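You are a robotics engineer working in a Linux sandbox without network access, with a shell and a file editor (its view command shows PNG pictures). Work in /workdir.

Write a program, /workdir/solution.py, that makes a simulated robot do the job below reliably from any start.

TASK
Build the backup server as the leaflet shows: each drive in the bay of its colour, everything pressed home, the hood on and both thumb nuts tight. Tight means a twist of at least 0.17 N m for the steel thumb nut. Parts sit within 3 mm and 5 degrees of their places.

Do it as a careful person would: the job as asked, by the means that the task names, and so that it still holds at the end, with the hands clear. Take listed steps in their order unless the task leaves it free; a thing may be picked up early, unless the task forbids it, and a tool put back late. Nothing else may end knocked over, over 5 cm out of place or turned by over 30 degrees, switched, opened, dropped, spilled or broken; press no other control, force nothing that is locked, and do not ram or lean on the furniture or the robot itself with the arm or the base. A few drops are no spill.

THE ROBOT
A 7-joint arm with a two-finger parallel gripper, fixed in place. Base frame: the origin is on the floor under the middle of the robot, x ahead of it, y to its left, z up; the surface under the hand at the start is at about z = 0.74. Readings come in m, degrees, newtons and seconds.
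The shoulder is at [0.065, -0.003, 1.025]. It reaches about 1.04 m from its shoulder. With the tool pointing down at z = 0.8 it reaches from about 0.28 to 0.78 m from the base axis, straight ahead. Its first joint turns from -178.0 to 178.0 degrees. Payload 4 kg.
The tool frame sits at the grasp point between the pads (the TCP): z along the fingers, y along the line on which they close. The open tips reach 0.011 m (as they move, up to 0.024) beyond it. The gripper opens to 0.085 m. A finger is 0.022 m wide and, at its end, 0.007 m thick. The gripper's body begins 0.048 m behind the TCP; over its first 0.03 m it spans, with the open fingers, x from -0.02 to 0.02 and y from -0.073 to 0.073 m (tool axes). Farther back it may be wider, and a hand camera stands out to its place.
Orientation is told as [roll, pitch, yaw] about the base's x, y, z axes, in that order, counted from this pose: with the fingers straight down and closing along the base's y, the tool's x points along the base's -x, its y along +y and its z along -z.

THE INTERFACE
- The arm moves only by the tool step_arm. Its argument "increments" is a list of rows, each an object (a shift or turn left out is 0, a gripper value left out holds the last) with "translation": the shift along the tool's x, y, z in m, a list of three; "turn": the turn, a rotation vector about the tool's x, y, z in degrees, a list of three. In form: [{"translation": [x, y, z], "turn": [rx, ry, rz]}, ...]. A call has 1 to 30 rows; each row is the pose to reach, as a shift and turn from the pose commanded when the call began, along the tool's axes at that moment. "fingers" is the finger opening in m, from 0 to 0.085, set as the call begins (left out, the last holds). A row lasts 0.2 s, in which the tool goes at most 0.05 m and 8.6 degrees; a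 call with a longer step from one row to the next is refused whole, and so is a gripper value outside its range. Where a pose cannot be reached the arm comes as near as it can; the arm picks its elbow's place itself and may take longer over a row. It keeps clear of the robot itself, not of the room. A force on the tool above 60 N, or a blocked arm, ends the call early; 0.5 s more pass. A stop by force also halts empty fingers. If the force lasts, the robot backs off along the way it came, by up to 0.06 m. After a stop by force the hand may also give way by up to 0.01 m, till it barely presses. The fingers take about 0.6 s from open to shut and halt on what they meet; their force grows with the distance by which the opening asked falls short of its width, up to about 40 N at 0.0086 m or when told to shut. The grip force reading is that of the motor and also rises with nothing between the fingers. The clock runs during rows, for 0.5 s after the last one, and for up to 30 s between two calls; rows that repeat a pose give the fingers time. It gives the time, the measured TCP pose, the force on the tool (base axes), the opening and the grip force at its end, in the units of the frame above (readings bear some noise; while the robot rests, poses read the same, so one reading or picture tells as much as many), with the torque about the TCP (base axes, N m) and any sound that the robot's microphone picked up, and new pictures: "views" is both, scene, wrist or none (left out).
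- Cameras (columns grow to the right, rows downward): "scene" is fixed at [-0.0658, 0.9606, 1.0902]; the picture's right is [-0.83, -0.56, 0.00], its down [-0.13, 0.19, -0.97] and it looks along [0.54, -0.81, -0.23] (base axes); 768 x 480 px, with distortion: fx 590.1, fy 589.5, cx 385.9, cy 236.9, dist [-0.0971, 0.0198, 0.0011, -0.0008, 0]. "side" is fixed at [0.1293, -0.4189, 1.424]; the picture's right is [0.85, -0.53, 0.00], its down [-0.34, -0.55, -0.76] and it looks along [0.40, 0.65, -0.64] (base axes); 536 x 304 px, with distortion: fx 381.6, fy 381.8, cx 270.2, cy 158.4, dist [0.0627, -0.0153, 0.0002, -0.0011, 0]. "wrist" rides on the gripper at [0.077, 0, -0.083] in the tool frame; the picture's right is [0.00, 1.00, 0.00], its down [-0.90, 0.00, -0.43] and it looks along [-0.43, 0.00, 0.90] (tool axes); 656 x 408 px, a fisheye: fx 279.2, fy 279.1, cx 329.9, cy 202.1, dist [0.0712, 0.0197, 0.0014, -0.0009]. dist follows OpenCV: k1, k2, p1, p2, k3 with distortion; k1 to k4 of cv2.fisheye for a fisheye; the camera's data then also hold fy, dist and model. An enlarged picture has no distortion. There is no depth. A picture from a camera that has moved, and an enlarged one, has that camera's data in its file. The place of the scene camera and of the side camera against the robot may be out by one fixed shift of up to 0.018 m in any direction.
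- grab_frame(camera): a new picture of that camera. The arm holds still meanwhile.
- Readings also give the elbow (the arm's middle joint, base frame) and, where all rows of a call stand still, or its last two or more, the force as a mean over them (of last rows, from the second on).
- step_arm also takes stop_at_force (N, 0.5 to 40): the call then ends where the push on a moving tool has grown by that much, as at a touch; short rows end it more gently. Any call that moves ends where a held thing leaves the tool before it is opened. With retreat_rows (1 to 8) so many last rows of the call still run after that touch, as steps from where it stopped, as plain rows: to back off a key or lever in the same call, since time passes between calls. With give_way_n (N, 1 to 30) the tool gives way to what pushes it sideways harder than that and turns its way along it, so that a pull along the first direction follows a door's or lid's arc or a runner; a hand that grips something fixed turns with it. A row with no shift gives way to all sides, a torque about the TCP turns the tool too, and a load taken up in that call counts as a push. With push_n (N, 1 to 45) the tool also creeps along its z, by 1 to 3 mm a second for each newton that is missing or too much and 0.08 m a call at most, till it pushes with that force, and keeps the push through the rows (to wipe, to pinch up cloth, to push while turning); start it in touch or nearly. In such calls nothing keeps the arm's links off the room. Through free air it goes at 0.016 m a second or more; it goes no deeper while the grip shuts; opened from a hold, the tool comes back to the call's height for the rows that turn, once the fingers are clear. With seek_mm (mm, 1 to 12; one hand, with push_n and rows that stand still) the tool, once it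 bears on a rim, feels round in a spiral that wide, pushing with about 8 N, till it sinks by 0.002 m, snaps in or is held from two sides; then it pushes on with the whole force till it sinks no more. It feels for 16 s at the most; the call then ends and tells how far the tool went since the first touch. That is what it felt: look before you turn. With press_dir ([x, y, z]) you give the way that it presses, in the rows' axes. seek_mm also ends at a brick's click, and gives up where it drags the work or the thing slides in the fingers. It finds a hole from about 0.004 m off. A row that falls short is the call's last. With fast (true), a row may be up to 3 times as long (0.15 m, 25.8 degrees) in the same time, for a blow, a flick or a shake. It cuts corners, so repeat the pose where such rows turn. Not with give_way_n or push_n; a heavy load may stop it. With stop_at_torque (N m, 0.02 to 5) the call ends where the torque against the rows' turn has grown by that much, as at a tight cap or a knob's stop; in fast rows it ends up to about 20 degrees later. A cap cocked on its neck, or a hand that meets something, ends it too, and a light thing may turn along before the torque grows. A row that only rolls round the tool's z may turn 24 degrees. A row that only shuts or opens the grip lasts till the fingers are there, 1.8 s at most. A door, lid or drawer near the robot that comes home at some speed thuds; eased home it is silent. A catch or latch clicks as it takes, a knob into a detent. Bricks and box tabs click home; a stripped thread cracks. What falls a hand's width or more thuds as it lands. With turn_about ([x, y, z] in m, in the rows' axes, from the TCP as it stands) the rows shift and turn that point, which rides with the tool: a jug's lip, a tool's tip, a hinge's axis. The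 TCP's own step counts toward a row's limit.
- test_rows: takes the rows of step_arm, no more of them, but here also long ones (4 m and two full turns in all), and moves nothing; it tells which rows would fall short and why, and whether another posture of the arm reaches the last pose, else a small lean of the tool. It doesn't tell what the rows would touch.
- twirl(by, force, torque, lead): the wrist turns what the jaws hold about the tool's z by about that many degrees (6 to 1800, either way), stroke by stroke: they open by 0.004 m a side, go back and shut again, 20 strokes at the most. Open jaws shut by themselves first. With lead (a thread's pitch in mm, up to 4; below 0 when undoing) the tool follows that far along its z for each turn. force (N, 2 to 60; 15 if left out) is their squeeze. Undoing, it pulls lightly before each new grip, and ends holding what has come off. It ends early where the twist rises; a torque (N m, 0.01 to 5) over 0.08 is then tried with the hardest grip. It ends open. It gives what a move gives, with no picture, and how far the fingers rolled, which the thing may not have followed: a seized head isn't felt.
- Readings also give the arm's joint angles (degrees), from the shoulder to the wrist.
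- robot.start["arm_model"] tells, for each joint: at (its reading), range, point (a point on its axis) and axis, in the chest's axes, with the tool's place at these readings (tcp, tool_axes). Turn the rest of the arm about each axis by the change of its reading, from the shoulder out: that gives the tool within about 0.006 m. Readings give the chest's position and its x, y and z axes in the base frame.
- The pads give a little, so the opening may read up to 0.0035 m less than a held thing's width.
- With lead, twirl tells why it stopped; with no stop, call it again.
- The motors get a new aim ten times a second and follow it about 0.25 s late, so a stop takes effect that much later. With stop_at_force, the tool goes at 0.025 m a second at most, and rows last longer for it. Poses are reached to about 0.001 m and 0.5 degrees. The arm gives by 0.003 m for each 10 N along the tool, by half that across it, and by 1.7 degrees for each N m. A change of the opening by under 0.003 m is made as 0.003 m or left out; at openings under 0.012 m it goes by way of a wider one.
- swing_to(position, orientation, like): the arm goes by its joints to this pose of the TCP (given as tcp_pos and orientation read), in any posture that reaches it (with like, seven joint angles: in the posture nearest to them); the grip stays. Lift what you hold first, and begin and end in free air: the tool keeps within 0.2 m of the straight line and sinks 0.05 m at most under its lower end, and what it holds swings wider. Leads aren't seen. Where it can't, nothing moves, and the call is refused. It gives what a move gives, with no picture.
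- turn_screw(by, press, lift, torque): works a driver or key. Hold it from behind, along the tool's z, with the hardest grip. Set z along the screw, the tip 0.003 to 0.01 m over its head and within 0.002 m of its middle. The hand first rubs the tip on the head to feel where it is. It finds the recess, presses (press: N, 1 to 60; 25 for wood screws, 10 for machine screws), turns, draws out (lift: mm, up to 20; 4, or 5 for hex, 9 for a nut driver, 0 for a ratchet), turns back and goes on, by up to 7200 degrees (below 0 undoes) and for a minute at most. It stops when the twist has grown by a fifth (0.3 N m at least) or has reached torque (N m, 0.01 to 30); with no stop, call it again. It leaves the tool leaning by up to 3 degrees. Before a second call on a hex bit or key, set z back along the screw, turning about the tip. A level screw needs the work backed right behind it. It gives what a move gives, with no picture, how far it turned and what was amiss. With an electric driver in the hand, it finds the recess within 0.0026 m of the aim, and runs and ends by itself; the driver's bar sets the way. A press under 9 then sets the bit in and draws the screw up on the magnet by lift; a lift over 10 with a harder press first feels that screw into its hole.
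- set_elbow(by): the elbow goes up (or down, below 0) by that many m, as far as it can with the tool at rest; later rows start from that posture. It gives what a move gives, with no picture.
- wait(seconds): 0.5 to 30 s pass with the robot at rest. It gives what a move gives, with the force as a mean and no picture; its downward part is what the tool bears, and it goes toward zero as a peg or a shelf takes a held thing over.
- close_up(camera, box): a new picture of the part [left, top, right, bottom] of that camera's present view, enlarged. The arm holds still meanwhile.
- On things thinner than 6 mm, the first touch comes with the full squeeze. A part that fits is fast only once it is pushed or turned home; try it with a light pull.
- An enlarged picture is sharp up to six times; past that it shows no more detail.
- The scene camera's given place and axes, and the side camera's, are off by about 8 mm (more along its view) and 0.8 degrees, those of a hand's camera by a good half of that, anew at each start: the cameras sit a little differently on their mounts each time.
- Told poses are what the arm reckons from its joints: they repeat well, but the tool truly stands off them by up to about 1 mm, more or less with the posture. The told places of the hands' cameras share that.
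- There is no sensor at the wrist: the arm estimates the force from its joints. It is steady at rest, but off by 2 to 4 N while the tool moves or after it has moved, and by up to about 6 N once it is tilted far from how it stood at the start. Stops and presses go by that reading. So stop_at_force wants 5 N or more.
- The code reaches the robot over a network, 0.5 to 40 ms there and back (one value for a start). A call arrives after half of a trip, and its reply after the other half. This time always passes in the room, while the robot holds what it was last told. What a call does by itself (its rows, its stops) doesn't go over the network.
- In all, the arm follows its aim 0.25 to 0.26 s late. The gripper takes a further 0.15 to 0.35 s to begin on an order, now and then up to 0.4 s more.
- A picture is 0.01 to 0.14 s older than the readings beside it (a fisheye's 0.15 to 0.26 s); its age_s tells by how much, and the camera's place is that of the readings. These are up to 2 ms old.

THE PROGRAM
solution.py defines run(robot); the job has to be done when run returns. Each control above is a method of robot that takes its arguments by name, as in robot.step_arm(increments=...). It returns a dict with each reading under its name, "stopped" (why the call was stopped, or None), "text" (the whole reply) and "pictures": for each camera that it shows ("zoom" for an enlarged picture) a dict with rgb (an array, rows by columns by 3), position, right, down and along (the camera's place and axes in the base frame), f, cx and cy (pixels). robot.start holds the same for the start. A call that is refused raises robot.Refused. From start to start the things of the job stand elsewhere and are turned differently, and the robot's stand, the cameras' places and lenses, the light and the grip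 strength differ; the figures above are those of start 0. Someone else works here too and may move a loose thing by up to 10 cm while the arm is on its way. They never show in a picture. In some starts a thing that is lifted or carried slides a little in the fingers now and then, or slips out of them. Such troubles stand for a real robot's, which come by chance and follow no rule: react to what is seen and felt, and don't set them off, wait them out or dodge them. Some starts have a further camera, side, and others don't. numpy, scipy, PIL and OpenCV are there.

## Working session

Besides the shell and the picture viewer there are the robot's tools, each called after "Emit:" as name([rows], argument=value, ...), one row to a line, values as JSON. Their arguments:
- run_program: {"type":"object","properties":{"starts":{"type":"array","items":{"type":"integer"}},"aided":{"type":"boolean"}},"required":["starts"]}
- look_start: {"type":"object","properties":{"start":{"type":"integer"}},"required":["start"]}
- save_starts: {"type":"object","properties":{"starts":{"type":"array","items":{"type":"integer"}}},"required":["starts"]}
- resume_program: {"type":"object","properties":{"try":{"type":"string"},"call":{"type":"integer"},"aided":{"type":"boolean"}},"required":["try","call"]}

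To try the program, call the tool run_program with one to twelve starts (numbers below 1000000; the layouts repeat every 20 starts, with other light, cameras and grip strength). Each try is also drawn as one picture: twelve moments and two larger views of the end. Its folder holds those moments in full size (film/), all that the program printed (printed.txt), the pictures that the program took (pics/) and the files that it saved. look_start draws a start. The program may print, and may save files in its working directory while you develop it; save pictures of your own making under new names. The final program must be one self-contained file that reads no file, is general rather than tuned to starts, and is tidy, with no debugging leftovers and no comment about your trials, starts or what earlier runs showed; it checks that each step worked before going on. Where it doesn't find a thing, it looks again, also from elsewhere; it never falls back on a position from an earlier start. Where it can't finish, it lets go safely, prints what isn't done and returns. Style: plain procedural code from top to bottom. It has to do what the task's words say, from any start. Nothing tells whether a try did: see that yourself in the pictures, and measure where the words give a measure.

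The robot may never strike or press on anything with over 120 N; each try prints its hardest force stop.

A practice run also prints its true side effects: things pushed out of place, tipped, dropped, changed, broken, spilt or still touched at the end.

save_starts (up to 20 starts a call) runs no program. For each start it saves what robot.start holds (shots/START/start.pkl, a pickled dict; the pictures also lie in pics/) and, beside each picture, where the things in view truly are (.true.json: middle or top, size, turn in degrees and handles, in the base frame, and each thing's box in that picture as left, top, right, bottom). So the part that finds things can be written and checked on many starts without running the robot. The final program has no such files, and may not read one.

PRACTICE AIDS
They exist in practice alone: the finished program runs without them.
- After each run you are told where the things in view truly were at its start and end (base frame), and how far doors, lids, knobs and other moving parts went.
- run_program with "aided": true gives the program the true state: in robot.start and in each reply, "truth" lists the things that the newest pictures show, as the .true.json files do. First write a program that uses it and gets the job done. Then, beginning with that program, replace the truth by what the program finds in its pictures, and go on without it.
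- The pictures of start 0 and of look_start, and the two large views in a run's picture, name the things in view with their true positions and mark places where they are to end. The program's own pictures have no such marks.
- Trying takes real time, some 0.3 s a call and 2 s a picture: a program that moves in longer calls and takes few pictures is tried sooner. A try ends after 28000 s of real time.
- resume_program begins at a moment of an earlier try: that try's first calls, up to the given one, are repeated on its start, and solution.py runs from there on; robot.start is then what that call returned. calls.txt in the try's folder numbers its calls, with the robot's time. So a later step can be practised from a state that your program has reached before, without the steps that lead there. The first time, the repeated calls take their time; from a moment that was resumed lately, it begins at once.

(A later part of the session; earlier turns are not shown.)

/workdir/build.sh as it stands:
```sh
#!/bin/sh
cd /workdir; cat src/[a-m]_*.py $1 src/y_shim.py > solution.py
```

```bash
    t = time.process_time(); r = _plan_move(name, frame, detours)
    if detours == 2: log('PLAN', name, r and ('cost %.1f' % r[0][0], _f(frame @ r[0][1]), 'w %.0f open %.0f' % (r[0][2] * 1e3, r[1] * 1e3), 'twist %.0f' % np.linalg.norm(turn_vector(r[2])), _f(r[3])), '%.0fs' % (time.process_time() - t))
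    return r
_install = install
def install(name):
    log('=== INSTALL', name); DEV.setdefault('marks', {})[name] = (DEV['calls'], _state())
    r = _install(name); log('=== DONE' if r else '=== FAILED', name)
    _save(); return r
def _save(): pickle.dump(dict(views=DEV['views'], truth0=DEV['truth0'], marks=DEV.get('marks')), open('views.pkl', 'wb'))
_run = run
def run(robot):
    try:
        _run(Spy(robot))
    except Exception:
        log(traceback.format_exc()); raise
    finally:
        _save()
    log('END')
EOF
./build.sh && python -c "
import ast;ast.parse(open('/workdir/solution.py').read())" && python -m pyflakes solution.py 2>/dev/null | head; wc solution.py
python - <<'EOF'
s=open('/workdir/dev/off.py').read()
a=s.index("    world.clear()"); b=s.index("def truths")
s=s[:a]+'''    world.clear()
    world.update(mount=d.get('mount'),mount_error=np.zeros(6),base=None,board=None,stands=[],surveys=0,snaps=0,shoulder=np.array([.06,0,1.025]),links=[.4208,.3143,.3095],reach=0.717,opening=.085,
        reading={'grip_width':.085},parts={name: dict(kind=kind, colour=colour, pose=None, home=False,handled=False,latched=False) for name, kind, colour in STEPS})
    return V
def pic(v):
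    if 'rgb' not in v: v['rgb']=cv2.imread(v['file'])[:,:,::-1].copy()
    return v
def restore(v):
    world.update(pickle.loads(pickle.dumps(v['state']))); world['tool']=v['tool']; world['reading']={'grip_width':v['opening']}
'''+s[b:]
open('/workdir/dev/off.py','w').write(s)
EOF
cat > dev/p1.py <<'EOF'
# offline planner test on the layouts
exec(open('/workdir/dev/off.py').read())
def layout(s):
    load('runs/017_start23',False); world['mount']=pickle.load(open('runs/017_start23/views.pkl','rb'))['mount']; seen={}
    for f in sorted(glob.glob(f'shots/{s}/pics/*.true.json')):
        for t in json.load(open(f))['things']: seen[(t['name'],tuple(t.get('centre',[0])))]=t
    b=[t for t in seen.values() if t['name']=='red disk drive'][0]
    world['base']=pose((b['centre'][0]-.035,b['centre'][1]+.227,.748)); world['board']=world['base']@pose((-.05,0,0))
    for t in seen.values():
        k=kind_of(t)
        if not k: continue
        n=[n for n,p in world['parts'].items() if p['kind']==k and p['pose'] is None and (k!='drive' or p['colour'] in t['name'])][0]
        f=tpose(t)
        if t['tilt']: f=pose(f[:3,3],turn([.17*t['tilt']*(t['tilt']>20),-t['tilt'],0]))
        remember(n,f)
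    note_stand('fan',world['base']@pose((-.11,-.2,.03)))
if __name__=='__main__':
  for s in map(int,sys.argv[1:]):
    layout(s); out=[]; t0=time.time()
    for n,k,c in STEPS:
        p=world['parts'][n]
        for it in range(3):
            m=plan_move(n,p['pose'])
            if m is None: out.append(n+' NONE'); break
            grip,op,tw,place=m; tool=p['pose']@grip[1]; goal=(seat_of(n) if place is None else place)@pose(axes=tw); held=inverse(grip[1])
            world['reading']['grip_width']=world['opening']=op
            r0=route(pose((.45,.15,1.05),tool_axes(190)),within_reach(shifted(tool,UP*.04)))
            world['reading']['grip_width']=grip[2]
            r1=route(shifted(tool,UP*.03),within_reach(shifted(goal,UP*(.013+(entry_height(n) if place is None else .018)))@grip[1]),(n,held))
            l0,l1=angle(tool[:3,2],-UP),angle((goal@grip[1])[:3,2],-UP)
            if l0>1 or l1>1 or place is not None or not r0 or not r1 or grip[2]>min(size_of(k)[:2])+.001 or op-grip[2]<.013:
                out.append('%s l%.0f/%.0f w%.0f+%.0f%s%s%s'%(n[:6],l0,l1,grip[2]*1e3,(op-grip[2])*1e3,'' if place is None else ' VIA '+fmt(inverse(world['base'])@goal),'' if r0 else ' NOROUTE0','' if r1 else ' NOROUTE1'))
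            p['pose']=goal; p['handled']=True
            if place is None: p['home']=True; break
    print(s,round(time.time()-t0),' | '.join(out),flush=True)
EOF
(python dev/p1.py 0 1 9 10 11 > v/o1.txt 2>&1 & python dev/p1.py 3 6 14 16 19 > v/o2.txt 2>&1; wait; cat v/o1.txt v/o2.txt)
```

```text
 1627 10453 79873 solution.py
Traceback (most recent call last):
  File "/workdir/dev/p1.py", line 23, in <module>
    m=plan_move(n,p['pose'])
  File "/workdir/src/g_plan.py", line 111, in plan_move
    for place in resting_places(name, frame):
                 ~~~~~~~~~~~~~~^^^^^^^^^^^^^
  File "/workdir/src/g_plan.py", line 94, in resting_places
    for axes in [np.eye(3)] * (kind in ('sink', 'fan', 'hood', 'nut')) + [flat] * (frame[2, 2] < 0.8):
                                                                         ~~~~~~~^~~~~~~~~~~~~~~~~~~~~
TypeError: can't multiply sequence by non-int of type 'numpy.bool'
3 9 far me l15/15 w4+14 | heat s l7/7 w40+14 | hood l30/30 w16+14 | far nu l22/22 w23+14
6 7 far me l15/15 w68+14 | near m l0/0 w4+9 | heat s l15/15 w40+14 | hood l22/22 w16+14 | near n l13/7 w23+14
Traceback (most recent call last):
  File "/workdir/dev/p1.py", line 23, in <module>
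    m=plan_move(n,p['pose'])
  File "/workdir/src/g_plan.py", line 111, in plan_move
    for place in resting_places(name, frame):
                 ~~~~~~~~~~~~~~^^^^^^^^^^^^^
  File "/workdir/src/g_plan.py", line 94, in resting_places
    for axes in [np.eye(3)] * (kind in ('sink', 'fan', 'hood', 'nut')) + [flat] * (frame[2, 2] < 0.8):
                                                                         ~~~~~~~^~~~~~~~~~~~~~~~~~~~~
TypeError: can't multiply sequence by non-int of type 'numpy.bool'
```

```bash
cd /workdir && python - <<'EOF'
def sub(f,a,b,n=1):
    s=open(f).read(); assert a in s,(f,a); open(f,'w').write(s.replace(a,b))
sub('src/g_plan.py',"[flat] * (frame[2, 2] < 0.8)","[flat] * int(frame[2, 2] < 0.8)")
EOF
(python dev/p1.py 0 1 9 10 11 > v/o1.txt 2>&1 & python dev/p1.py  14 16 19 4 5 > v/o2.txt 2>&1; wait; cat v/o1.txt v/o2.txt)
```

```text
0 12 far me l0/0 w4+9 | heat s l22/22 w40+14 VIA [-135.  115.   16.] yaw 0.0 tilt [0. 0.] | hood l7/7 w16+14 | near n l15/15 w23+14
1 8 far me l0/0 w4+9 | heat s l15/15 w40+14 | fan l15/15 w20+9 | hood l15/15 w16+14 | near n l0/15 w23+14
9 8 far me l7/7 w4+14 | heat s l30/30 w40+14 | fan l7/7 w20+14 | filter l7/7 w6+14 | blue d l15/15 w15+14 | green  l15/15 w15+14 | yellow l15/15 w15+14 | orange l22/22 w15+14 | red dr l22/22 w15+14 | hood NONE | near n l7/7 w23+14 | far nu l15/15 w23+14
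10 9 far me l0/0 w4+9 | fan l0/0 w60+14 | hood l30/30 w16+14 | near n l0/15 w23+14
11 9 far me l0/0 w4+9 | heat s l7/7 w40+14 | hood l30/30 w16+14 | near n l56/45 w23+5 NOROUTE1
14 12 far me l0/0 w4+9 | heat s l7/7 w40+14 VIA [-135.   40.   16.] yaw 0.0 tilt [0. 0.] | fan l0/0 w20+9 | orange l7/7 w15+14 | red dr l7/7 w15+14 | hood l38/38 w16+14 | far nu l7/7 w23+14
16 10 heat s l7/7 w40+14 | hood l35/35 w21+5 VIA [ 15.  265.  147.5] yaw 0.0 tilt [0. 0.] | hood l22/22 w16+14 | near n l49/7 w23+14 | far nu l7/7 w23+14
19 9 far me l0/0 w4+9 | heat s l30/30 w40+14 | yellow l7/7 w15+14 | orange l7/7 w15+14 | red dr l15/15 w15+14 | hood l45/45 w16+14 | near n l15/15 w23+14 | far nu l7/7 w23+14
4 9 far me l0/0 w4+9 | heat s l15/15 w40+14 | hood l22/22 w16+14 | near n l7/7 w23+14
5 9 far me l0/0 w4+9 | hood l30/30 w16+14 | near n l10/7 w23+14
```

```bash
cd /workdir && ./build.sh
```

```text
(no output)
```

Emit:
run_program(starts=[0,21,43,44], aided=true)

```text
start 0: the program ran to its end; ended at 731 s after 299 calls; force stops 0; side effects: none; picture: runs/018_start0/film.png
truly, at the start (base frame, m): cooling fan middle [0.382, 0.218, 0.778], turned -86.0 degrees; dust filter middle [0.4, -0.035, 0.785], turned -90.0 degrees; clear server hood middle [0.53, 0.513, 0.825], turned -90.0 degrees; memory module middle [0.385, 0.45, 0.763], turned -90.0 degrees; memory module middle [0.335, 0.45, 0.763], turned -90.0 degrees; heat sink middle [0.417, 0.537, 0.764], turned -14.0 degrees; boot stick middle [0.4, -0.105, 0.77], turned -90.0 degrees; red disk drive middle [0.545, 0.003, 0.798], turned -90.0 degrees; orange disk drive middle [0.545, -0.138, 0.798], turned -90.0 degrees; yellow disk drive middle [0.545, -0.091, 0.798], turned -90.0 degrees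; green disk drive middle [0.545, 0.05, 0.798], turned -90.0 degrees; blue disk drive middle [0.545, -0.044, 0.798], turned -90.0 degrees; steel thumb nut middle [0.394, 0.276, 0.755], turned -66.0 degrees; steel thumb nut middle [0.462, -0.033, 0.755], turned -135.0 degrees; blue work board middle [0.46, 0.23, 0.753], turned -90.0 degrees; server base middle [0.51, 0.23, 0.823], turned -90.0 degrees
truly, at the end (base frame, m): cooling fan middle [0.382, 0.218, 0.778], turned -86.0 degrees; dust filter middle [0.4, -0.035, 0.785], turned -90.0 degrees; clear server hood middle [0.531, 0.517, 0.825], turned -90.0 degrees; memory module middle [0.479, 0.282, 0.793], turned -90.0 degrees; memory module middle [0.452, 0.282, 0.793], turned -90.0 degrees; heat sink middle [0.417, 0.537, 0.764], turned -14.0 degrees; boot stick middle [0.485, 0.152, 0.795], turned 90.0 degrees; red disk drive middle [0.545, 0.003, 0.798], turned -90.0 degrees; orange disk drive middle [0.545, -0.138, 0.798], turned -90.0 degrees; yellow disk drive middle [0.545, -0.091, 0.798], turned -90.0 degrees; green disk drive middle [0.545, 0.05, 0.798], turned -90.0 degrees; blue disk drive middle [0.545, -0.044, 0.798], turned -90.0 degrees; steel thumb nut middle [0.394, 0.276, 0.755], turned -66.0 degrees; steel thumb nut middle [0.462, -0.033, 0.755], turned -135.0 degrees; server leaflet middle [0.744, 0.197, 0.873], turned -93.0 degrees; server base middle [0.51, 0.23, 0.823], turned -90.0 degrees
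Not done: boot stick, heat sink, fan, filter, blue drive, green drive, yellow drive, orange drive, red drive, hood, near nut, far nut.

start 21: the program ran to its end; ended at 647 s after 284 calls; force stops 0; side effects: none; picture: runs/018_start21/film.png
truly, at the start (base frame, m): cooling fan middle [0.564, -0.086, 0.778], turned -34.0 degrees; dust filter middle [0.5, -0.135, 0.785], turned -90.0 degrees; clear server hood middle [0.63, 0.413, 0.825], turned -90.0 degrees; memory module middle [0.485, 0.35, 0.763], turned -90.0 degrees; memory module middle [0.435, 0.35, 0.763], turned -90.0 degrees; heat sink middle [0.506, 0.464, 0.764], turned -64.0 degrees; boot stick middle [0.5, -0.205, 0.77], turned -90.0 degrees; red disk drive middle [0.645, -0.097, 0.798], turned -90.0 degrees; orange disk drive middle [0.645, -0.238, 0.798], turned -90.0 degrees; yellow disk drive middle [0.645, -0.191, 0.798], turned -90.0 degrees; green disk drive middle [0.645, -0.05, 0.798], turned -90.0 degrees; blue disk drive middle [0.645, -0.144, 0.798], turned -90.0 degrees; steel thumb nut middle [0.384, 0.11, 0.749], turned -41.0 degrees; steel thumb nut middle [0.442, 0.035, 0.755], turned 100.0 degrees; server base middle [0.61, 0.13, 0.823], turned -90.0 degrees; blue work board middle [0.56, 0.13, 0.753], turned -90.0 degrees
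truly, at the end (base frame, m): cooling fan middle [0.564, -0.086, 0.778], turned -34.0 degrees; dust filter middle [0.5, -0.135, 0.785], turned -90.0 degrees; clear server hood middle [0.63, 0.413, 0.825], turned -90.0 degrees; memory module middle [0.578, 0.182, 0.793], turned -89.0 degrees; memory module middle [0.551, 0.182, 0.793], turned -89.0 degrees; heat sink middle [0.506, 0.464, 0.764], turned -64.0 degrees; boot stick middle [0.543, 0.059, 0.785], turned -180.0 degrees; red disk drive middle [0.645, -0.097, 0.798], turned -90.0 degrees; orange disk drive middle [0.645, -0.238, 0.798], turned -90.0 degrees; yellow disk drive middle [0.645, -0.191, 0.798], turned -90.0 degrees; green disk drive middle [0.645, -0.05, 0.798], turned -90.0 degrees; blue disk drive middle [0.645, -0.144, 0.798], turned -90.0 degrees; steel thumb nut middle [0.384, 0.109, 0.749], turned -40.0 degrees; steel thumb nut middle [0.442, 0.035, 0.755], turned 100.0 degrees; server base middle [0.61, 0.13, 0.823], turned -90.0 degrees; blue work board middle [0.56, 0.13, 0.753], turned -90.0 degrees
Not done: boot stick, heat sink, fan, filter, blue drive, green drive, yellow drive, orange drive, red drive, hood, near nut, far nut.

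start 43: the program ran to its end; ended at 1321 s after 638 calls; force stops 0; side effects: none; picture: runs/018_start43/film.png
truly, at the start (base frame, m): cooling fan middle [0.402, 0.122, 0.778], turned 36.0 degrees; dust filter middle [0.45, -0.035, 0.785], turned -90.0 degrees; clear server hood middle [0.615, 0.546, 0.825], turned -175.0 degrees; memory module middle [0.435, 0.45, 0.763], turned -90.0 degrees; memory module middle [0.385, 0.45, 0.763], turned -90.0 degrees; heat sink middle [0.427, 0.524, 0.764], turned -101.0 degrees; boot stick middle [0.45, -0.105, 0.77], turned -90.0 degrees; red disk drive middle [0.595, 0.003, 0.798], turned -90.0 degrees; orange disk drive middle [0.595, -0.138, 0.798], turned -90.0 degrees; yellow disk drive middle [0.595, -0.091, 0.798], turned -90.0 degrees; green disk drive middle [0.595, 0.05, 0.798], turned -90.0 degrees; blue disk drive middle [0.595, -0.044, 0.798], turned -90.0 degrees; steel thumb nut middle [0.33, 0.365, 0.747], turned -170.0 degrees; steel thumb nut middle [0.446, 0.201, 0.755], turned -43.0 degrees; server base middle [0.56, 0.23, 0.823], turned -90.0 degrees; blue work board middle [0.51, 0.23, 0.753], turned -90.0 degrees
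truly, at the end (base frame, m): cooling fan middle [0.577, 0.159, 0.808], turned 90.0 degrees; dust filter middle [0.577, 0.126, 0.816], turned -90.0 degrees; clear server hood middle [0.561, 0.279, 0.868], turned -90.0 degrees; memory module middle [0.529, 0.282, 0.793], turned -91.0 degrees; memory module middle [0.502, 0.282, 0.793], turned -90.0 degrees; heat sink middle [0.514, 0.2, 0.795], turned -91.0 degrees; boot stick middle [0.509, 0.139, 0.8], turned 89.0 degrees; red disk drive middle [0.588, 0.327, 0.828], turned -90.0 degrees; orange disk drive middle [0.588, 0.294, 0.828], turned -90.0 degrees; yellow disk drive middle [0.588, 0.261, 0.828], turned -91.0 degrees; green disk drive middle [0.588, 0.228, 0.828], turned -90.0 degrees; blue disk drive middle [0.587, 0.195, 0.828], turned -90.0 degrees; steel thumb nut middle [0.33, 0.365, 0.747], turned -170.0 degrees; steel thumb nut middle [0.446, 0.201, 0.755], turned -43.0 degrees; server base middle [0.56, 0.229, 0.823], turned -90.0 degrees; blue work board middle [0.51, 0.23, 0.753], turned -90.0 degrees
Not done: hood, near nut, far nut.

start 44: the program ran to its end; ended at 443 s after 173 calls; force stops 0; side effects: none; picture: runs/018_start44/film.png
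truly, at the start (base frame, m): cooling fan middle [0.389, 0.172, 0.778], turned 161.0 degrees; dust filter middle [0.45, 0.015, 0.785], turned -90.0 degrees; clear server hood middle [0.58, 0.563, 0.825], turned -90.0 degrees; memory module middle [0.435, 0.5, 0.763], turned -90.0 degrees; memory module middle [0.385, 0.5, 0.763], turned -90.0 degrees; heat sink middle [0.456, 0.603, 0.764], turned -101.0 degrees; boot stick middle [0.45, -0.055, 0.77], turned -90.0 degrees; red disk drive middle [0.595, 0.053, 0.798], turned -90.0 degrees; orange disk drive middle [0.595, -0.088, 0.798], turned -90.0 degrees; yellow disk drive middle [0.595, -0.041, 0.798], turned -90.0 degrees; green disk drive middle [0.595, 0.1, 0.798], turned -90.0 degrees; blue disk drive middle [0.595, 0.006, 0.798], turned -90.0 degrees; steel thumb nut middle [0.332, 0.534, 0.747], turned -25.0 degrees; steel thumb nut middle [0.507, 0.061, 0.755], turned 44.0 degrees
truly, at the end (base frame, m): cooling fan middle [0.389, 0.172, 0.778], turned 161.0 degrees; dust filter middle [0.45, 0.015, 0.785], turned -90.0 degrees; clear server hood middle [0.58, 0.563, 0.825], turned -90.0 degrees; memory module middle [0.529, 0.332, 0.793], turned -90.0 degrees; memory module middle [0.502, 0.332, 0.793], turned -89.0 degrees; heat sink middle [0.456, 0.603, 0.764], turned -101.0 degrees; boot stick middle [0.509, 0.19, 0.8], turned -89.0 degrees; red disk drive middle [0.595, 0.053, 0.798], turned -90.0 degrees; orange disk drive middle [0.595, -0.088, 0.798], turned -90.0 degrees; yellow disk drive middle [0.595, -0.041, 0.798], turned -90.0 degrees; green disk drive middle [0.595, 0.1, 0.798], turned -90.0 degrees; blue disk drive middle [0.595, 0.006, 0.798], turned -90.0 degrees; steel thumb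 nut middle [0.332, 0.534, 0.747], turned -25.0 degrees; steel thumb nut middle [0.507, 0.061, 0.755], turned 44.0 degrees; server base middle [0.56, 0.28, 0.823], turned -90.0 degrees; teal recital t-shirt middle [0.689, 0.84, 0.775], its own corners (two of the hem, then the upper outer ends) [[0.608, 0.845, 0.742], [0.684, 0.863, 0.741], [0.705, 0.741, 0.741], [0.629, 0.913, 0.743]], the middle of its top edge [0.781, 0.787, 0.742], 17% lying open
Not done: heat sink, fan, filter, blue drive, green drive, yellow drive, orange drive, red drive, hood, near nut, far nut.
```

```bash
cd /workdir && ls && ls src dev runs && wc -l src/* && cat src/a_kit.py
```

```text
build.sh
dev
pics
runs
shots
solution.py
src
start0
tab.py
v
dev:
e1.py
lib.py
m1.py
m2.py
m3.py
m4.py
m5.py
mont.py
mounts.pkl
off.py
p1.py
t1.py
t10.py
t11.py
t12.py
t13.py
t14.py
t15.py
t16.py
t17.py
t18.py
t19.py
t2.py
t20.py
t21.py
t22.py
t3.py
t4.py
t5.py
t6.py
t7.py
t8.py
t9.py
vis.py

runs:
002_start0
003_start0
004_start0
005_start16
006_start0
007_start0
008_start0
009_start0
010_start0
011_start0
012_start0
013_start0
014_start0
015_start0
016_start1
016_start9
017_start23
017_start24
017_start25
017_start26
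017_start29
017_start30
017_start31
017_start34
017_start36
017_start37
018_start0
018_start21
018_start43
018_start44

src:
a_kit.py
b_move.py
c_look.py
d_fit.py
e_parts.py
f_find.py
g_plan.py
h_job.py
x_survey.py
y_shim.py
  268 src/a_kit.py
  156 src/b_move.py
   70 src/c_look.py
  317 src/d_fit.py
  257 src/e_parts.py
   78 src/f_find.py
  117 src/g_plan.py
  273 src/h_job.py
   11 src/x_survey.py
   91 src/y_shim.py
 1638 total
"""Builds the backup server in the order of its leaflet.

The hand camera is calibrated on the server base and every part is found by matching its
model to the pictures. Each part is then gripped, measured in the hand, pressed home and
checked. Lengths are in metres unless a table says mm; poses are 4 x 4 matrices.
"""
import itertools

import cv2
import numpy as np
from scipy.optimize import least_squares
from scipy.spatial.transform import Rotation

MM = 0.001
UP = np.array([0.0, 0.0, 1.0])
TOOL_DOWN = np.diag([-1.0, 1.0, -1.0])
TABLE_Z = 0.74
OVER_ALL = TABLE_Z + 0.17
SURE, DOUBTFUL = 0.72, 0.55

# The server in mm, from the middle of its foot: x along the bays, y across them, z up.
# Slots: middle x, y, outer length x, y, height of the rim, wall.
SLOTS = {
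    'near memory': (-58, 52, 11.2, 75.2, 38, 2),
    'far memory': (-31, 52, 11.2, 75.2, 38, 2),
    'boot stick': (-50, -90, 9.6, 17.2, 42, 1.7),
    'heat sink': (-45, -30, 47.2, 47.2, 35.5, 2),
    'fan': (18, -70, 67.2, 27.2, 48, 2),
    'filter': (18, -101, 67.2, 13.2, 48, 2),
    'blue drive': (28, -34, 77.2, 22.2, 58, 2),
    'green drive': (28, -1, 77.2, 22.2, 58, 2),
    'yellow drive': (28, 32, 77.2, 22.2, 58, 2),
    'orange drive': (28, 65, 77.2, 22.2, 58, 2),
    'red drive': (28, 98, 77.2, 22.2, 58, 2),
}
STUDS = {'near nut': (-60, 105), 'far nut': (60, -105)}
FLOOR, STUD_TOP, HOOD_SEAT, NUT_SEAT = 30.0, 150.0, 167.5, 149.0
BOARD_SIZE = (330.0, 830.0, 8.0)

# Parts in mm, as they stand in the server. The hood is reckoned from the bar of its handle.
# size: of what is gripped; depth: how far the fingertips go below its top;
# holder: size of the wooden holder that it may stand in; latch: it snaps when pressed home.
KINDS = {
    'memory': dict(size=(4, 68, 30), depth=14, holder=(14, 79, 8), latch=True),
    'stick': dict(size=(9, 18, 44), depth=17, holder=(18, 27, 12), latch=True),
    'sink': dict(size=(40, 40, 32), depth=19, latch=True),
    'fan': dict(size=(60, 20, 60), depth=24, holder=(70, 30, 10)),
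    'filter': dict(size=(60, 6, 75), depth=20, holder=(70, 16, 15)),
    'drive': dict(size=(70, 15, 100), depth=25, holder=(80, 25, 18), latch=True),
    'hood': dict(size=(16, 100, 13), depth=19),
    'nut': dict(size=(24, 24, 15), depth=10),
    'fan holder': dict(size=(70, 30, 10)),
}
HOOD_LEGS = [((0, y, -15.5), (12, 12, 18)) for y in (-42, 42)]
HOOD_BODY = ((0, 0, -86), (154, 244, 123))

PAINTS = {'red': (130, 30, 30), 'orange': (150, 75, 25), 'yellow': (150, 120, 30), 'green': (40, 100, 50),
          'blue': (35, 60, 130), 'white': (140, 140, 140)}

# Colours against the board's: logarithms of red / green, blue / green and brightness.
SHADES = [('board', -0.03, 0.05, 0.2), ('board', -0.03, 0.03, -0.5), ('wood', 0.33, -0.45, 0.5), ('wood', 0.36, -0.47, -0.3),
          ('black', 0.17, -0.14, -0.65), ('black', 0.12, -0.1, -1.4), ('steel', 0.18, -0.17, 0.5), ('steel', 0.17, -0.15, 1.2),
          ('dark green', -0.25, -0.35, -0.3), ('green', -0.5, -0.72, 0.0), ('red', 1.23, -0.26, -0.1),
          ('orange', 0.77, -0.93, 0.1), ('yellow', 0.34, -1.2, 0.3), ('blue', -0.23, 0.42, 0.0), ('purple', 0.53, 0.45, 0.0),
          ('other', -0.8, -0.15, -0.2), ('other', 0.7, -0.5, -0.2)]

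# The leaflet's steps: name, kind, colour.
STEPS = [
    ('far memory', 'memory', 'dark green'), ('near memory', 'memory', 'dark green'),
    ('boot stick', 'stick', 'purple'), ('heat sink', 'sink', 'steel'),
    ('fan', 'fan', 'black'), ('filter', 'filter', 'steel'),
    ('blue drive', 'drive', 'blue'), ('green drive', 'drive', 'green'),
    ('yellow drive', 'drive', 'yellow'), ('orange drive', 'drive', 'orange'),
    ('red drive', 'drive', 'red'), ('hood', 'hood', 'black'),
    ('near nut', 'nut', 'steel'), ('far nut', 'nut', 'steel'),
]

# What the program knows: the last reading, the camera's mount, the base, the board, the parts.
world = {}


# ---------------------------------------------------------------- poses and boxes

def turn(vector):
    """Rotation matrix of a rotation vector in degrees."""
    return Rotation.from_rotvec(np.asarray(vector, float), degrees=True).as_matrix()


def turn_vector(matrix):
    return Rotation.from_matrix(matrix).as_rotvec(degrees=True)


def pose(place=(0, 0, 0), axes=np.eye(3)):
    result = np.eye(4)
    result[:3, :3], result[:3, 3] = axes, place
    return result


def inverse(frame):
    return pose(-frame[:3, :3].T @ frame[:3, 3], frame[:3, :3].T)


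def shifted(frame, shift):
    return pose(frame[:3, 3] + shift, frame[:3, :3])


def nudged(frame, change):
    """The frame shifted by change[:3] and turned by change[3:] degrees, along its own axes."""
    return frame @ pose(change[:3], turn(change[3:]))


def carry(frame, points):
    return np.asarray(points) @ frame[:3, :3].T + frame[:3, 3]


def unit(vector):
    return vector / (np.linalg.norm(vector, axis=-1, keepdims=True) + 1e-12)


def angle(a, b):
    return np.degrees(np.arccos(np.clip(np.sum(unit(a) * unit(b), axis=-1), -1, 1)))


def apart(a, b):
    """Distance and angle between two poses."""
    return np.linalg.norm(a[:3, 3] - b[:3, 3]), np.linalg.norm(turn_vector(a[:3, :3].T @ b[:3, :3]))


def tilt_and_yaw(axes):
    """Splits a rotation into a turn about the vertical and a tilt that follows it."""
    tilt = unit(np.cross(UP, axes[:, 2]) + [1e-9, 0, 0]) * angle(UP, axes[:, 2])
    level = turn(-tilt) @ axes
    return tilt, np.degrees(np.arctan2(level[1, 0], level[0, 0]))


def levelled(frame):
    return pose(frame[:3, 3], turn(UP * tilt_and_yaw(frame[:3, :3])[1]))


def boxes(frame, shapes):
    """Boxes as (pose, half sizes) from (middle, size) in mm."""
    return [(frame @ pose(np.multiply(middle, MM)), np.multiply(size, MM / 2)) for middle, size in shapes]


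def stack(solids):
    return np.array([frame for frame, _ in solids]), np.array([half for _, half in solids])


def clearance(movers, fixed, sweep=np.zeros(3)):
    """Least gap between two sets of boxes while the first is swept along a line; below 0 they meet."""
    (frames_a, half_a), (frames_b, half_b) = stack(movers), stack(fixed)
    offset = frames_b[None, :, :3, 3] - frames_a[:, None, :3, 3] - sweep / 2
    spans_a = np.abs(frames_a[:, :3, :3] * half_a[:, None]).sum(2) + np.abs(sweep) / 2
    spans_b = np.abs(frames_b[:, :3, :3] * half_b[:, None]).sum(2)
    i, j = np.nonzero((np.abs(offset) - spans_a[:, None] - spans_b[None]).max(2) < 0.04)
    if len(i) == 0:
        return 0.04
    a, b = frames_a[i, :3, :3].transpose(0, 2, 1), frames_b[j, :3, :3].transpose(0, 2, 1)
    crossed = np.cross(a[:, :, None], b[:, None]).reshape(-1, 9, 3)
    axes = np.concatenate([a, b, crossed, np.cross(a, sweep), np.cross(b, sweep)], axis=1)
    usable = np.linalg.norm(axes, axis=2) > 1e-5
    axes = unit(axes)
    gaps = (np.abs(axes @ offset[i, j, :, None]) - np.abs(axes @ a.transpose(0, 2, 1)) @ half_a[i, :, None]
            - np.abs(axes @ b.transpose(0, 2, 1)) @ half_b[j, :, None])[..., 0] - np.abs(axes @ sweep) / 2
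    return min(np.where(usable, gaps, -1).max(1).min(), 0.04)


def hidden(eye, points, solids):
    """Which points are covered by a box, seen from the eye."""
    if not solids:
        return np.zeros(len(points), bool)
    frames, half = stack(solids)
    start = np.einsum('bj,bjk->bk', eye - frames[:, :3, 3], frames[:, :3, :3])[:, None]
    ray = (points - eye) @ frames[:, :3, :3] + 1e-12
    near, far = (-half[:, None] - start) / ray, (half[:, None] - start) / ray
    enter, leave = np.minimum(near, far).max(2), np.maximum(near, far).min(2)
    return ((enter < leave) & (enter > 0) & (enter < 0.99)).any(0)


# ---------------------------------------------------------------- models of the hand and the kit

def tip_reach(opening):
    """How far the fingertips stand beyond the TCP."""
    return np.sqrt(0.0575 ** 2 - (opening / 2 - 0.0055) ** 2) - 0.033


def hand_boxes(tool, opening):
    """Four boxes for the fingers, then their links, the body and the cameras."""
    gap, tip = opening / 2 / MM, tip_reach(opening) / MM
    widest = 62 + 0.3 * gap
    spans = [(-11, 11, side * gap, side * (gap + thick), tip - back, tip - front)
             for side in (-1, 1) for thick, back, front in ((7, 5, 0), (13.5, 38, 5))]
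    spans += [(-14, 14, -gap - 33, gap + 33, tip - 58, tip - 38),
              (-20, 20, -min(gap + 48, widest), min(gap + 48, widest), tip - 75, tip - 58),
              (-20, 20, -widest, widest, -100, tip - 75), (-38, 38, -38, 38, -330, -100),
              (-54, -20, -17, 17, -120, -82), (55, 97, -20, 20, -120, -84), (32, 77, -42, 42, -162, -120)]
    spans = np.reshape(spans, (-1, 3, 2))
    return boxes(tool, zip(spans.mean(2), np.ptp(spans, axis=2)))


def size_of(kind):
    return np.multiply(KINDS[kind]['size'], MM)


def part_boxes(kind, frame):
    shapes = [((0, 0, 0), KINDS[kind]['size'])]
    return boxes(frame, shapes + (HOOD_LEGS + [HOOD_BODY] if kind == 'hood' else []))


def lowest_point(solids):
    return min(frame[2, 3] - np.abs(frame[2, :3]) @ half for frame, half in solids)


def standing_height(kind):
    """Height of a part's origin over what it stands on."""
    return -lowest_point(part_boxes(kind, np.eye(4)))


def seat_of(name):
    """Where a part belongs, given where the base now stands."""
    if name == 'hood':
        place = (0, 0, HOOD_SEAT)
    elif name in STUDS:
        place = (*STUDS[name], NUT_SEAT)
    else:
        place = (*SLOTS[name][:2], FLOOR + KINDS[world['parts'][name]['kind']]['size'][2] / 2)
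    return world['base'] @ pose(np.multiply(place, MM))


def base_boxes():
    shapes = [((0, 0, 10), (162, 252, 20)), ((0, 0, 25), (148, 238, 10))]
    shapes += [((x, y, (FLOOR + top) / 2), (lx, ly, top - FLOOR)) for x, y, lx, ly, top, _ in SLOTS.values()]
    shapes += [((x, y, (FLOOR + STUD_TOP) / 2), (10, 10, STUD_TOP - FLOOR)) for x, y in STUDS.values()]
    return boxes(world['base'], shapes)


def loose_boxes(without=(), opaque=False):
    """Boxes of the parts whose places are known."""
    solids = []
    for name, part in world['parts'].items():
        if part['pose'] is not None and name not in without:
            shapes = part_boxes(part['kind'], part['pose'])
            solids += shapes[:3] if opaque else shapes
    return solids


def holder_boxes():
    solids = []
    for kind, frame in world['stands']:
        size = KINDS[kind]['holder']
        solids += boxes(shifted(frame, -UP * standing_height(kind)), [((0, 0, size[2] / 2), size)])
    return solids


def airspace():
    """A box that reaches over everything on the table."""
    return [(pose((0.6, 0, TABLE_Z)), np.array([1.0, 1.2, OVER_ALL - TABLE_Z]))]


def obstacles(without=()):
    """Everything that the hand has to keep off, including the leaflet and whatever lies beyond the board's ends."""
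    if world['base'] is None:
        return [(shifted(frame, UP * 0.09), half) for frame, half in airspace()]
    board = world['board']
    ground = boxes(board, [((0, 0, -1.5 - BOARD_SIZE[2] / 2), BOARD_SIZE), ((0, 0, -29.5), (2000, 2400, 40)),
                           ((150, 660, 30), (400, 400, 80)), ((150, -660, 30), (400, 400, 80))])
    leaflet = boxes(board @ pose((0.175, 0, -0.008), turn([0, -55, 0])), [((170, 0, -20), (340, 420, 40))])
    return ground + leaflet + base_boxes() + holder_boxes() + loose_boxes(without)
```

```bash
cd /workdir && cat src/b_move.py src/c_look.py
```

```text
# ---------------------------------------------------------------- moving the arm

def take_reading(reply):
    world['reading'] = reply
    world['snaps'] += any('heard' in line and 'snap' in line for line in reply['text'].splitlines())
    axes = Rotation.from_euler('xyz', reply['orientation'], degrees=True).as_matrix() @ TOOL_DOWN
    world['tool'] = pose(reply['tcp_pos'], axes)
    return reply


def tool_axes(yaw, tilt=np.zeros(3)):
    return turn(tilt) @ turn(UP * yaw) @ TOOL_DOWN


def wrist_of(tool):
    """The wrist's place, from the shoulder."""
    return tool[:3, 3] - world['links'][2] * tool[:3, 2] - world['shoulder']


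def joints_for(tool):
    """Joint angles that put the tool there with the elbow up, or None if a joint would near its limit."""
    upper, fore, _ = world['links']
    wrist = wrist_of(tool)
    span = np.linalg.norm(wrist)
    if not 0.27 < span <= world['reach'] + 1e-6 or np.hypot(*wrist[:2]) < 0.14:
        return None
    hinge = unit(np.cross(UP, wrist))
    lift = np.degrees(np.arccos((upper ** 2 + span ** 2 - fore ** 2) / (2 * upper * span)))
    upper_arm = turn(-hinge * lift) @ wrist / span
    forearm = unit(wrist - upper * upper_arm)
    bend = unit(np.cross(forearm, tool[:3, 2]))
    joints = np.array([
        np.degrees(np.arctan2(wrist[1], wrist[0])), angle(UP, upper_arm), 0, angle(upper_arm, forearm),
        np.degrees(np.arctan2(np.cross(bend, hinge) @ forearm, bend @ hinge)), angle(forearm, tool[:3, 2]),
        np.degrees(np.arctan2(np.cross(bend, tool[:3, 1]) @ tool[:3, 2], -bend @ tool[:3, 1]))])
    return joints if abs(joints[4]) < 110 and 18 < joints[5] < 111 and abs(joints[6]) < 165 else None


def within_reach(tool):
    """The pose, drawn in level toward the shoulder if it lies too far out."""
    wrist = wrist_of(tool)
    out = np.hypot(*wrist[:2])
    room = np.sqrt(max(world['reach'] ** 2 - wrist[2] ** 2, 0.01))
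    return shifted(tool, -np.append(wrist[:2], 0) * max(0, 1 - room / out))


def follow(path, hold=1, **options):
    """Runs through the poses, one to a row, and stays at the last one for some more rows."""
    if 'fingers' in options:
        world['opening'] = options['fingers']
    path = list(path) + [path[-1]] * hold
    origin = world['tool']
    for first in range(0, len(path), 30):
        steps = [inverse(origin) @ frame for frame in path[first:first + 30]]
        rows = [{'translation': step[:3, 3].tolist(), 'turn': turn_vector(step[:3, :3]).tolist()} for step in steps]
        reply = take_reading(world['robot'].step_arm(increments=rows, **options))
        origin = path[first + len(rows) - 1]
        if reply['stopped'] or 'short by' in reply['text']:
            return reply['stopped'] or 'out of reach'
    return None


def between(start, end, stride=0.04, lead=pose(axes=TOOL_DOWN), laps=0):
    """Poses from start to end; the frame `lead`, which rides with the tool, goes straight and tilts least."""
    a, b = start @ lead, end @ lead
    (tilt_a, yaw_a), (tilt_b, yaw_b) = tilt_and_yaw(a[:3, :3]), tilt_and_yaw(b[:3, :3])
    swing = (yaw_b - yaw_a + 180) % 360 - 180
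    swing -= 360 * laps * np.sign(swing)
    rotation = abs(swing) + np.linalg.norm(tilt_b - tilt_a)
    length = np.linalg.norm(b[:3, 3] - a[:3, 3]) + np.radians(rotation) * np.linalg.norm(lead[:3, 3])
    count = int(max(length / stride, rotation / 8)) + 1
    back = inverse(lead)
    return [pose(a[:3, 3] + (b[:3, 3] - a[:3, 3]) * t, turn(tilt_a + (tilt_b - tilt_a) * t) @ turn(UP * (yaw_a + swing * t))) @ back
            for t in np.arange(1, count + 1) / count]


def slide(goal, stride=0.02, hold=1, **options):
    """A straight move; returns why it stopped early, or None."""
    return follow(between(world['tool'], goal, stride), hold, **options)


def set_fingers(opening):
    return follow([world['tool']], hold=1, fingers=float(np.clip(opening, 0, 0.085)))


def moving_boxes(tool, held=None):
    """The hand and the part in it, given as (name, its pose in the tool's frame)."""
    if held is None:
        return hand_boxes(tool, max(world['opening'], world['reading']['grip_width']))
    kind = world['parts'][held[0]]['kind']
    return hand_boxes(tool, world['reading']['grip_width']) + part_boxes(kind, tool @ held[1])


def route(start, goal, held=None):
    """A path up and across, and one down, that are in reach and keep off everything known; or None."""
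    fixed = obstacles(without=held[:1] if held else ())
    lead = held[1] if held else pose(axes=TOOL_DOWN)
    heights = [(frame @ lead)[2, 3] for frame in (start, goal)]
    ends = [clearance(moving_boxes(frame, held), fixed) for frame in (start, goal)]
    for margin, rise, inward, laps in itertools.product((0.02, 0.008), np.arange(0, 0.26, 0.025), (0, 0.12, -0.12), (0, 1)):
        over = [shifted(frame, UP * (max(heights) + rise - height if rise else 0)) for frame, height in zip((start, goal), heights)]
        across = between(*over, lead=lead, laps=laps)
        outward = unit((over[0][:3, 3] + over[1][:3, 3]) * [1, 1, 0])
        bow = np.sin(np.linspace(0, np.pi, len(across) + 1)[1:]) * inward
        across = [shifted(frame, -outward * amount) for frame, amount in zip(across, bow)]
        if not held and min(lowest_point(moving_boxes(frame)) for frame in over[:1] + across) < OVER_ALL:
            continue
        legs = [(between(start, over[0]) if rise else [], min(ends[0] - MM, margin)), (across, margin),
                (between(over[1], goal) if rise else [], min(ends[1] - MM, margin))]
        path = [(within_reach(frame), need) for frames, need in legs for frame in frames]
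        if path_is_free(start, path, held, fixed):
            frames, split = [frame for frame, _ in path], len(legs[0][0]) + len(across)
            return frames[:split], frames[split:]
    return None


def path_is_free(start, path, held, fixed):
    last, roll = start, None
    for frame, _ in path:
        joints = joints_for(frame)
        if joints is None or apart(last, frame)[0] > 0.049 or roll is not None and abs(joints[6] - roll) > 60:
            return False
        last, roll = frame, joints[6]
    before = [start] + [frame for frame, _ in path]
    return all(clearance(moving_boxes(frame, held), fixed, last[:3, 3] - frame[:3, 3]) >= need
               for last, (frame, need) in zip(before, path))


def swing(goal):
    """Goes by the joints to the pose, with the elbow up. For free air only."""
    angles = Rotation.from_matrix(goal[:3, :3] @ TOOL_DOWN).as_euler('xyz', degrees=True)
    take_reading(world['robot'].swing_to(position=goal[:3, 3].tolist(), orientation=angles.tolist(),
                                         like=joints_for(goal).tolist()))


def travel(goal, held=None, **options):
    """Moves to the goal, feeling its way once it is down among the things; returns why it did not get there, or None."""
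    legs = route(world['tool'], goal, held)
    if legs is None:
        return 'no way there'
    low = [frame for frame in legs[1] if lowest_point(moving_boxes(frame, held)) < OVER_ALL]
    stop = follow(legs[0] + legs[1][:len(legs[1]) - len(low)], hold=1 if low else 2, **options)
    return stop or (follow(low, stop_at_force=12) if low else None)


def rise(height, **options):
    """Goes straight up, as far as the arm reaches."""
    return follow([within_reach(frame) for frame in between(world['tool'], shifted(world['tool'], UP * height), 0.015)], **options)


def press(force, rows=10, **options):
    """Pushes straight down."""
    down = world['tool'][:3, :3].T @ -UP
    return follow([world['tool']] * rows, hold=0, push_n=force, press_dir=down.tolist(), **options)


# ---------------------------------------------------------------- taking pictures

def camera_of(picture):
    return pose(picture['position'], np.column_stack([picture['right'], picture['down'], picture['along']]))


def snapshot(target, radius):
    """An enlarged hand-camera picture of the ball round the target, from where the arm stands."""
    lens = world['lens']
    ray = carry(inverse(world['tool'] @ world['mount']), target)
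    off_axis = np.radians(angle(ray, UP))
    bent = off_axis * (1 + np.dot(lens['dist'], off_axis ** np.array([2, 4, 6, 8])))
    middle = unit(ray[:2]) * bent * lens['f'] + [lens['cx'], lens['cy']]
    height, width = lens['rgb'].shape[:2]
    half = int(np.clip(1.03 * lens['f'] * np.arctan(radius / np.linalg.norm(ray)), 55, height / 2 - 2))
    x, y = np.clip(middle, half, [width - half - 1, height - half - 1]).astype(int).tolist()
    picture = world['robot'].close_up(camera='wrist', box=[x - half, y - half, x + half, y + half])['pictures']['zoom']
    return {'told': camera_of(picture), 'f': picture['f'], 'middle': np.array([picture['cx'], picture['cy']]),
            'rgb': picture['rgb'], 'tool': world['tool'], 'opening': world['reading']['grip_width']}


def viewpoints(target, radius, slant, distance, yaw):
    """Tool poses from which the camera sees the target, the most suitable first."""
    mount = world['mount']
    level = turn([0, np.degrees(np.arctan2(-mount[0, 2], mount[2, 2])), 0])
    now = tilt_and_yaw(world['tool'][:3, :3] @ TOOL_DOWN)[1]
    spare = 38 - np.degrees(np.arctan(radius / distance))
    steps = (0, -0.2, 0.2, -0.45, 0.45, -0.8, 0.8)
    options = []
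    for dx, dy, farther, spin, aside in itertools.product(steps, steps, (1, 1.2, 1.5), range(-150, 181, 30), (0, 12, 22)):
        if aside == 0 or aside < spare:
            cost = 4 * np.hypot(dx, dy) + 3 * farther + abs(spin) / (200 if yaw is None else 40) - aside / 60
            options.append((cost, dx, dy, farther, spin, aside))
    for _, dx, dy, farther, spin, aside in sorted(options):
        back = unit(np.array([slant[0] + dx, slant[1] + dy, 1]))
        axes = tool_axes((now if yaw is None else yaw) + spin, unit(np.cross(UP, back)) * angle(UP, back))
        axes = axes @ level @ turn([0, -aside, 0])
        yield pose(target + back * distance * farther - axes @ mount[:3, 3], axes)


def look(target, radius, slant=(0, 0), distance=0.24, yaw=None):
    """Goes to where the camera sees the target from about that side and returns a list with the view."""
    fixed, tries = obstacles() + airspace(), 0
    for tool in viewpoints(np.asarray(target, float), radius, slant, distance, yaw):
        if joints_for(tool) is None or clearance(moving_boxes(tool), fixed) < 0.025:
            continue
        if travel(tool, fingers=0.085 if lowest_point(moving_boxes(world['tool'])) > OVER_ALL else world['opening']) is None:
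            return [snapshot(target, radius)]
        tries += 1
        if tries == 4:
            break
    return []


def wake_up(robot):
    """Reads the arm's model, lifts the hand and brings the elbow up."""
    world['snaps'] = 0
    start = take_reading(robot.start)
    arm = start['arm_model']
    points = np.array(arm['point'] + [arm['tcp']]) + start['chest position']
    shoulder = np.append(points[0, :2], points[1, 2])
    links = [np.linalg.norm(a - b) for a, b in ((points[3], shoulder), (points[5], points[3]), (points[7], points[5]))]
    world.update(robot=robot, shoulder=shoulder, links=links, reach=links[0] + links[1] - 0.018, opening=0.085,
                 lens=start['pictures']['wrist'], mount_error=np.zeros(6), base=None, board=None, stands=[], surveys=0,
                 mount=inverse(world['tool']) @ camera_of(start['pictures']['wrist']),
                 parts={name: dict(kind=kind, colour=colour, pose=None, handled=False, latched=False, home=False) for name, kind, colour in STEPS})
    slide(shifted(world['tool'], UP * max(1.15 - world['tool'][2, 3], 0)), stride=0.04, fingers=0.085)
    swing(pose((0.45, 0.15, 1.15), tool_axes(190)))
```

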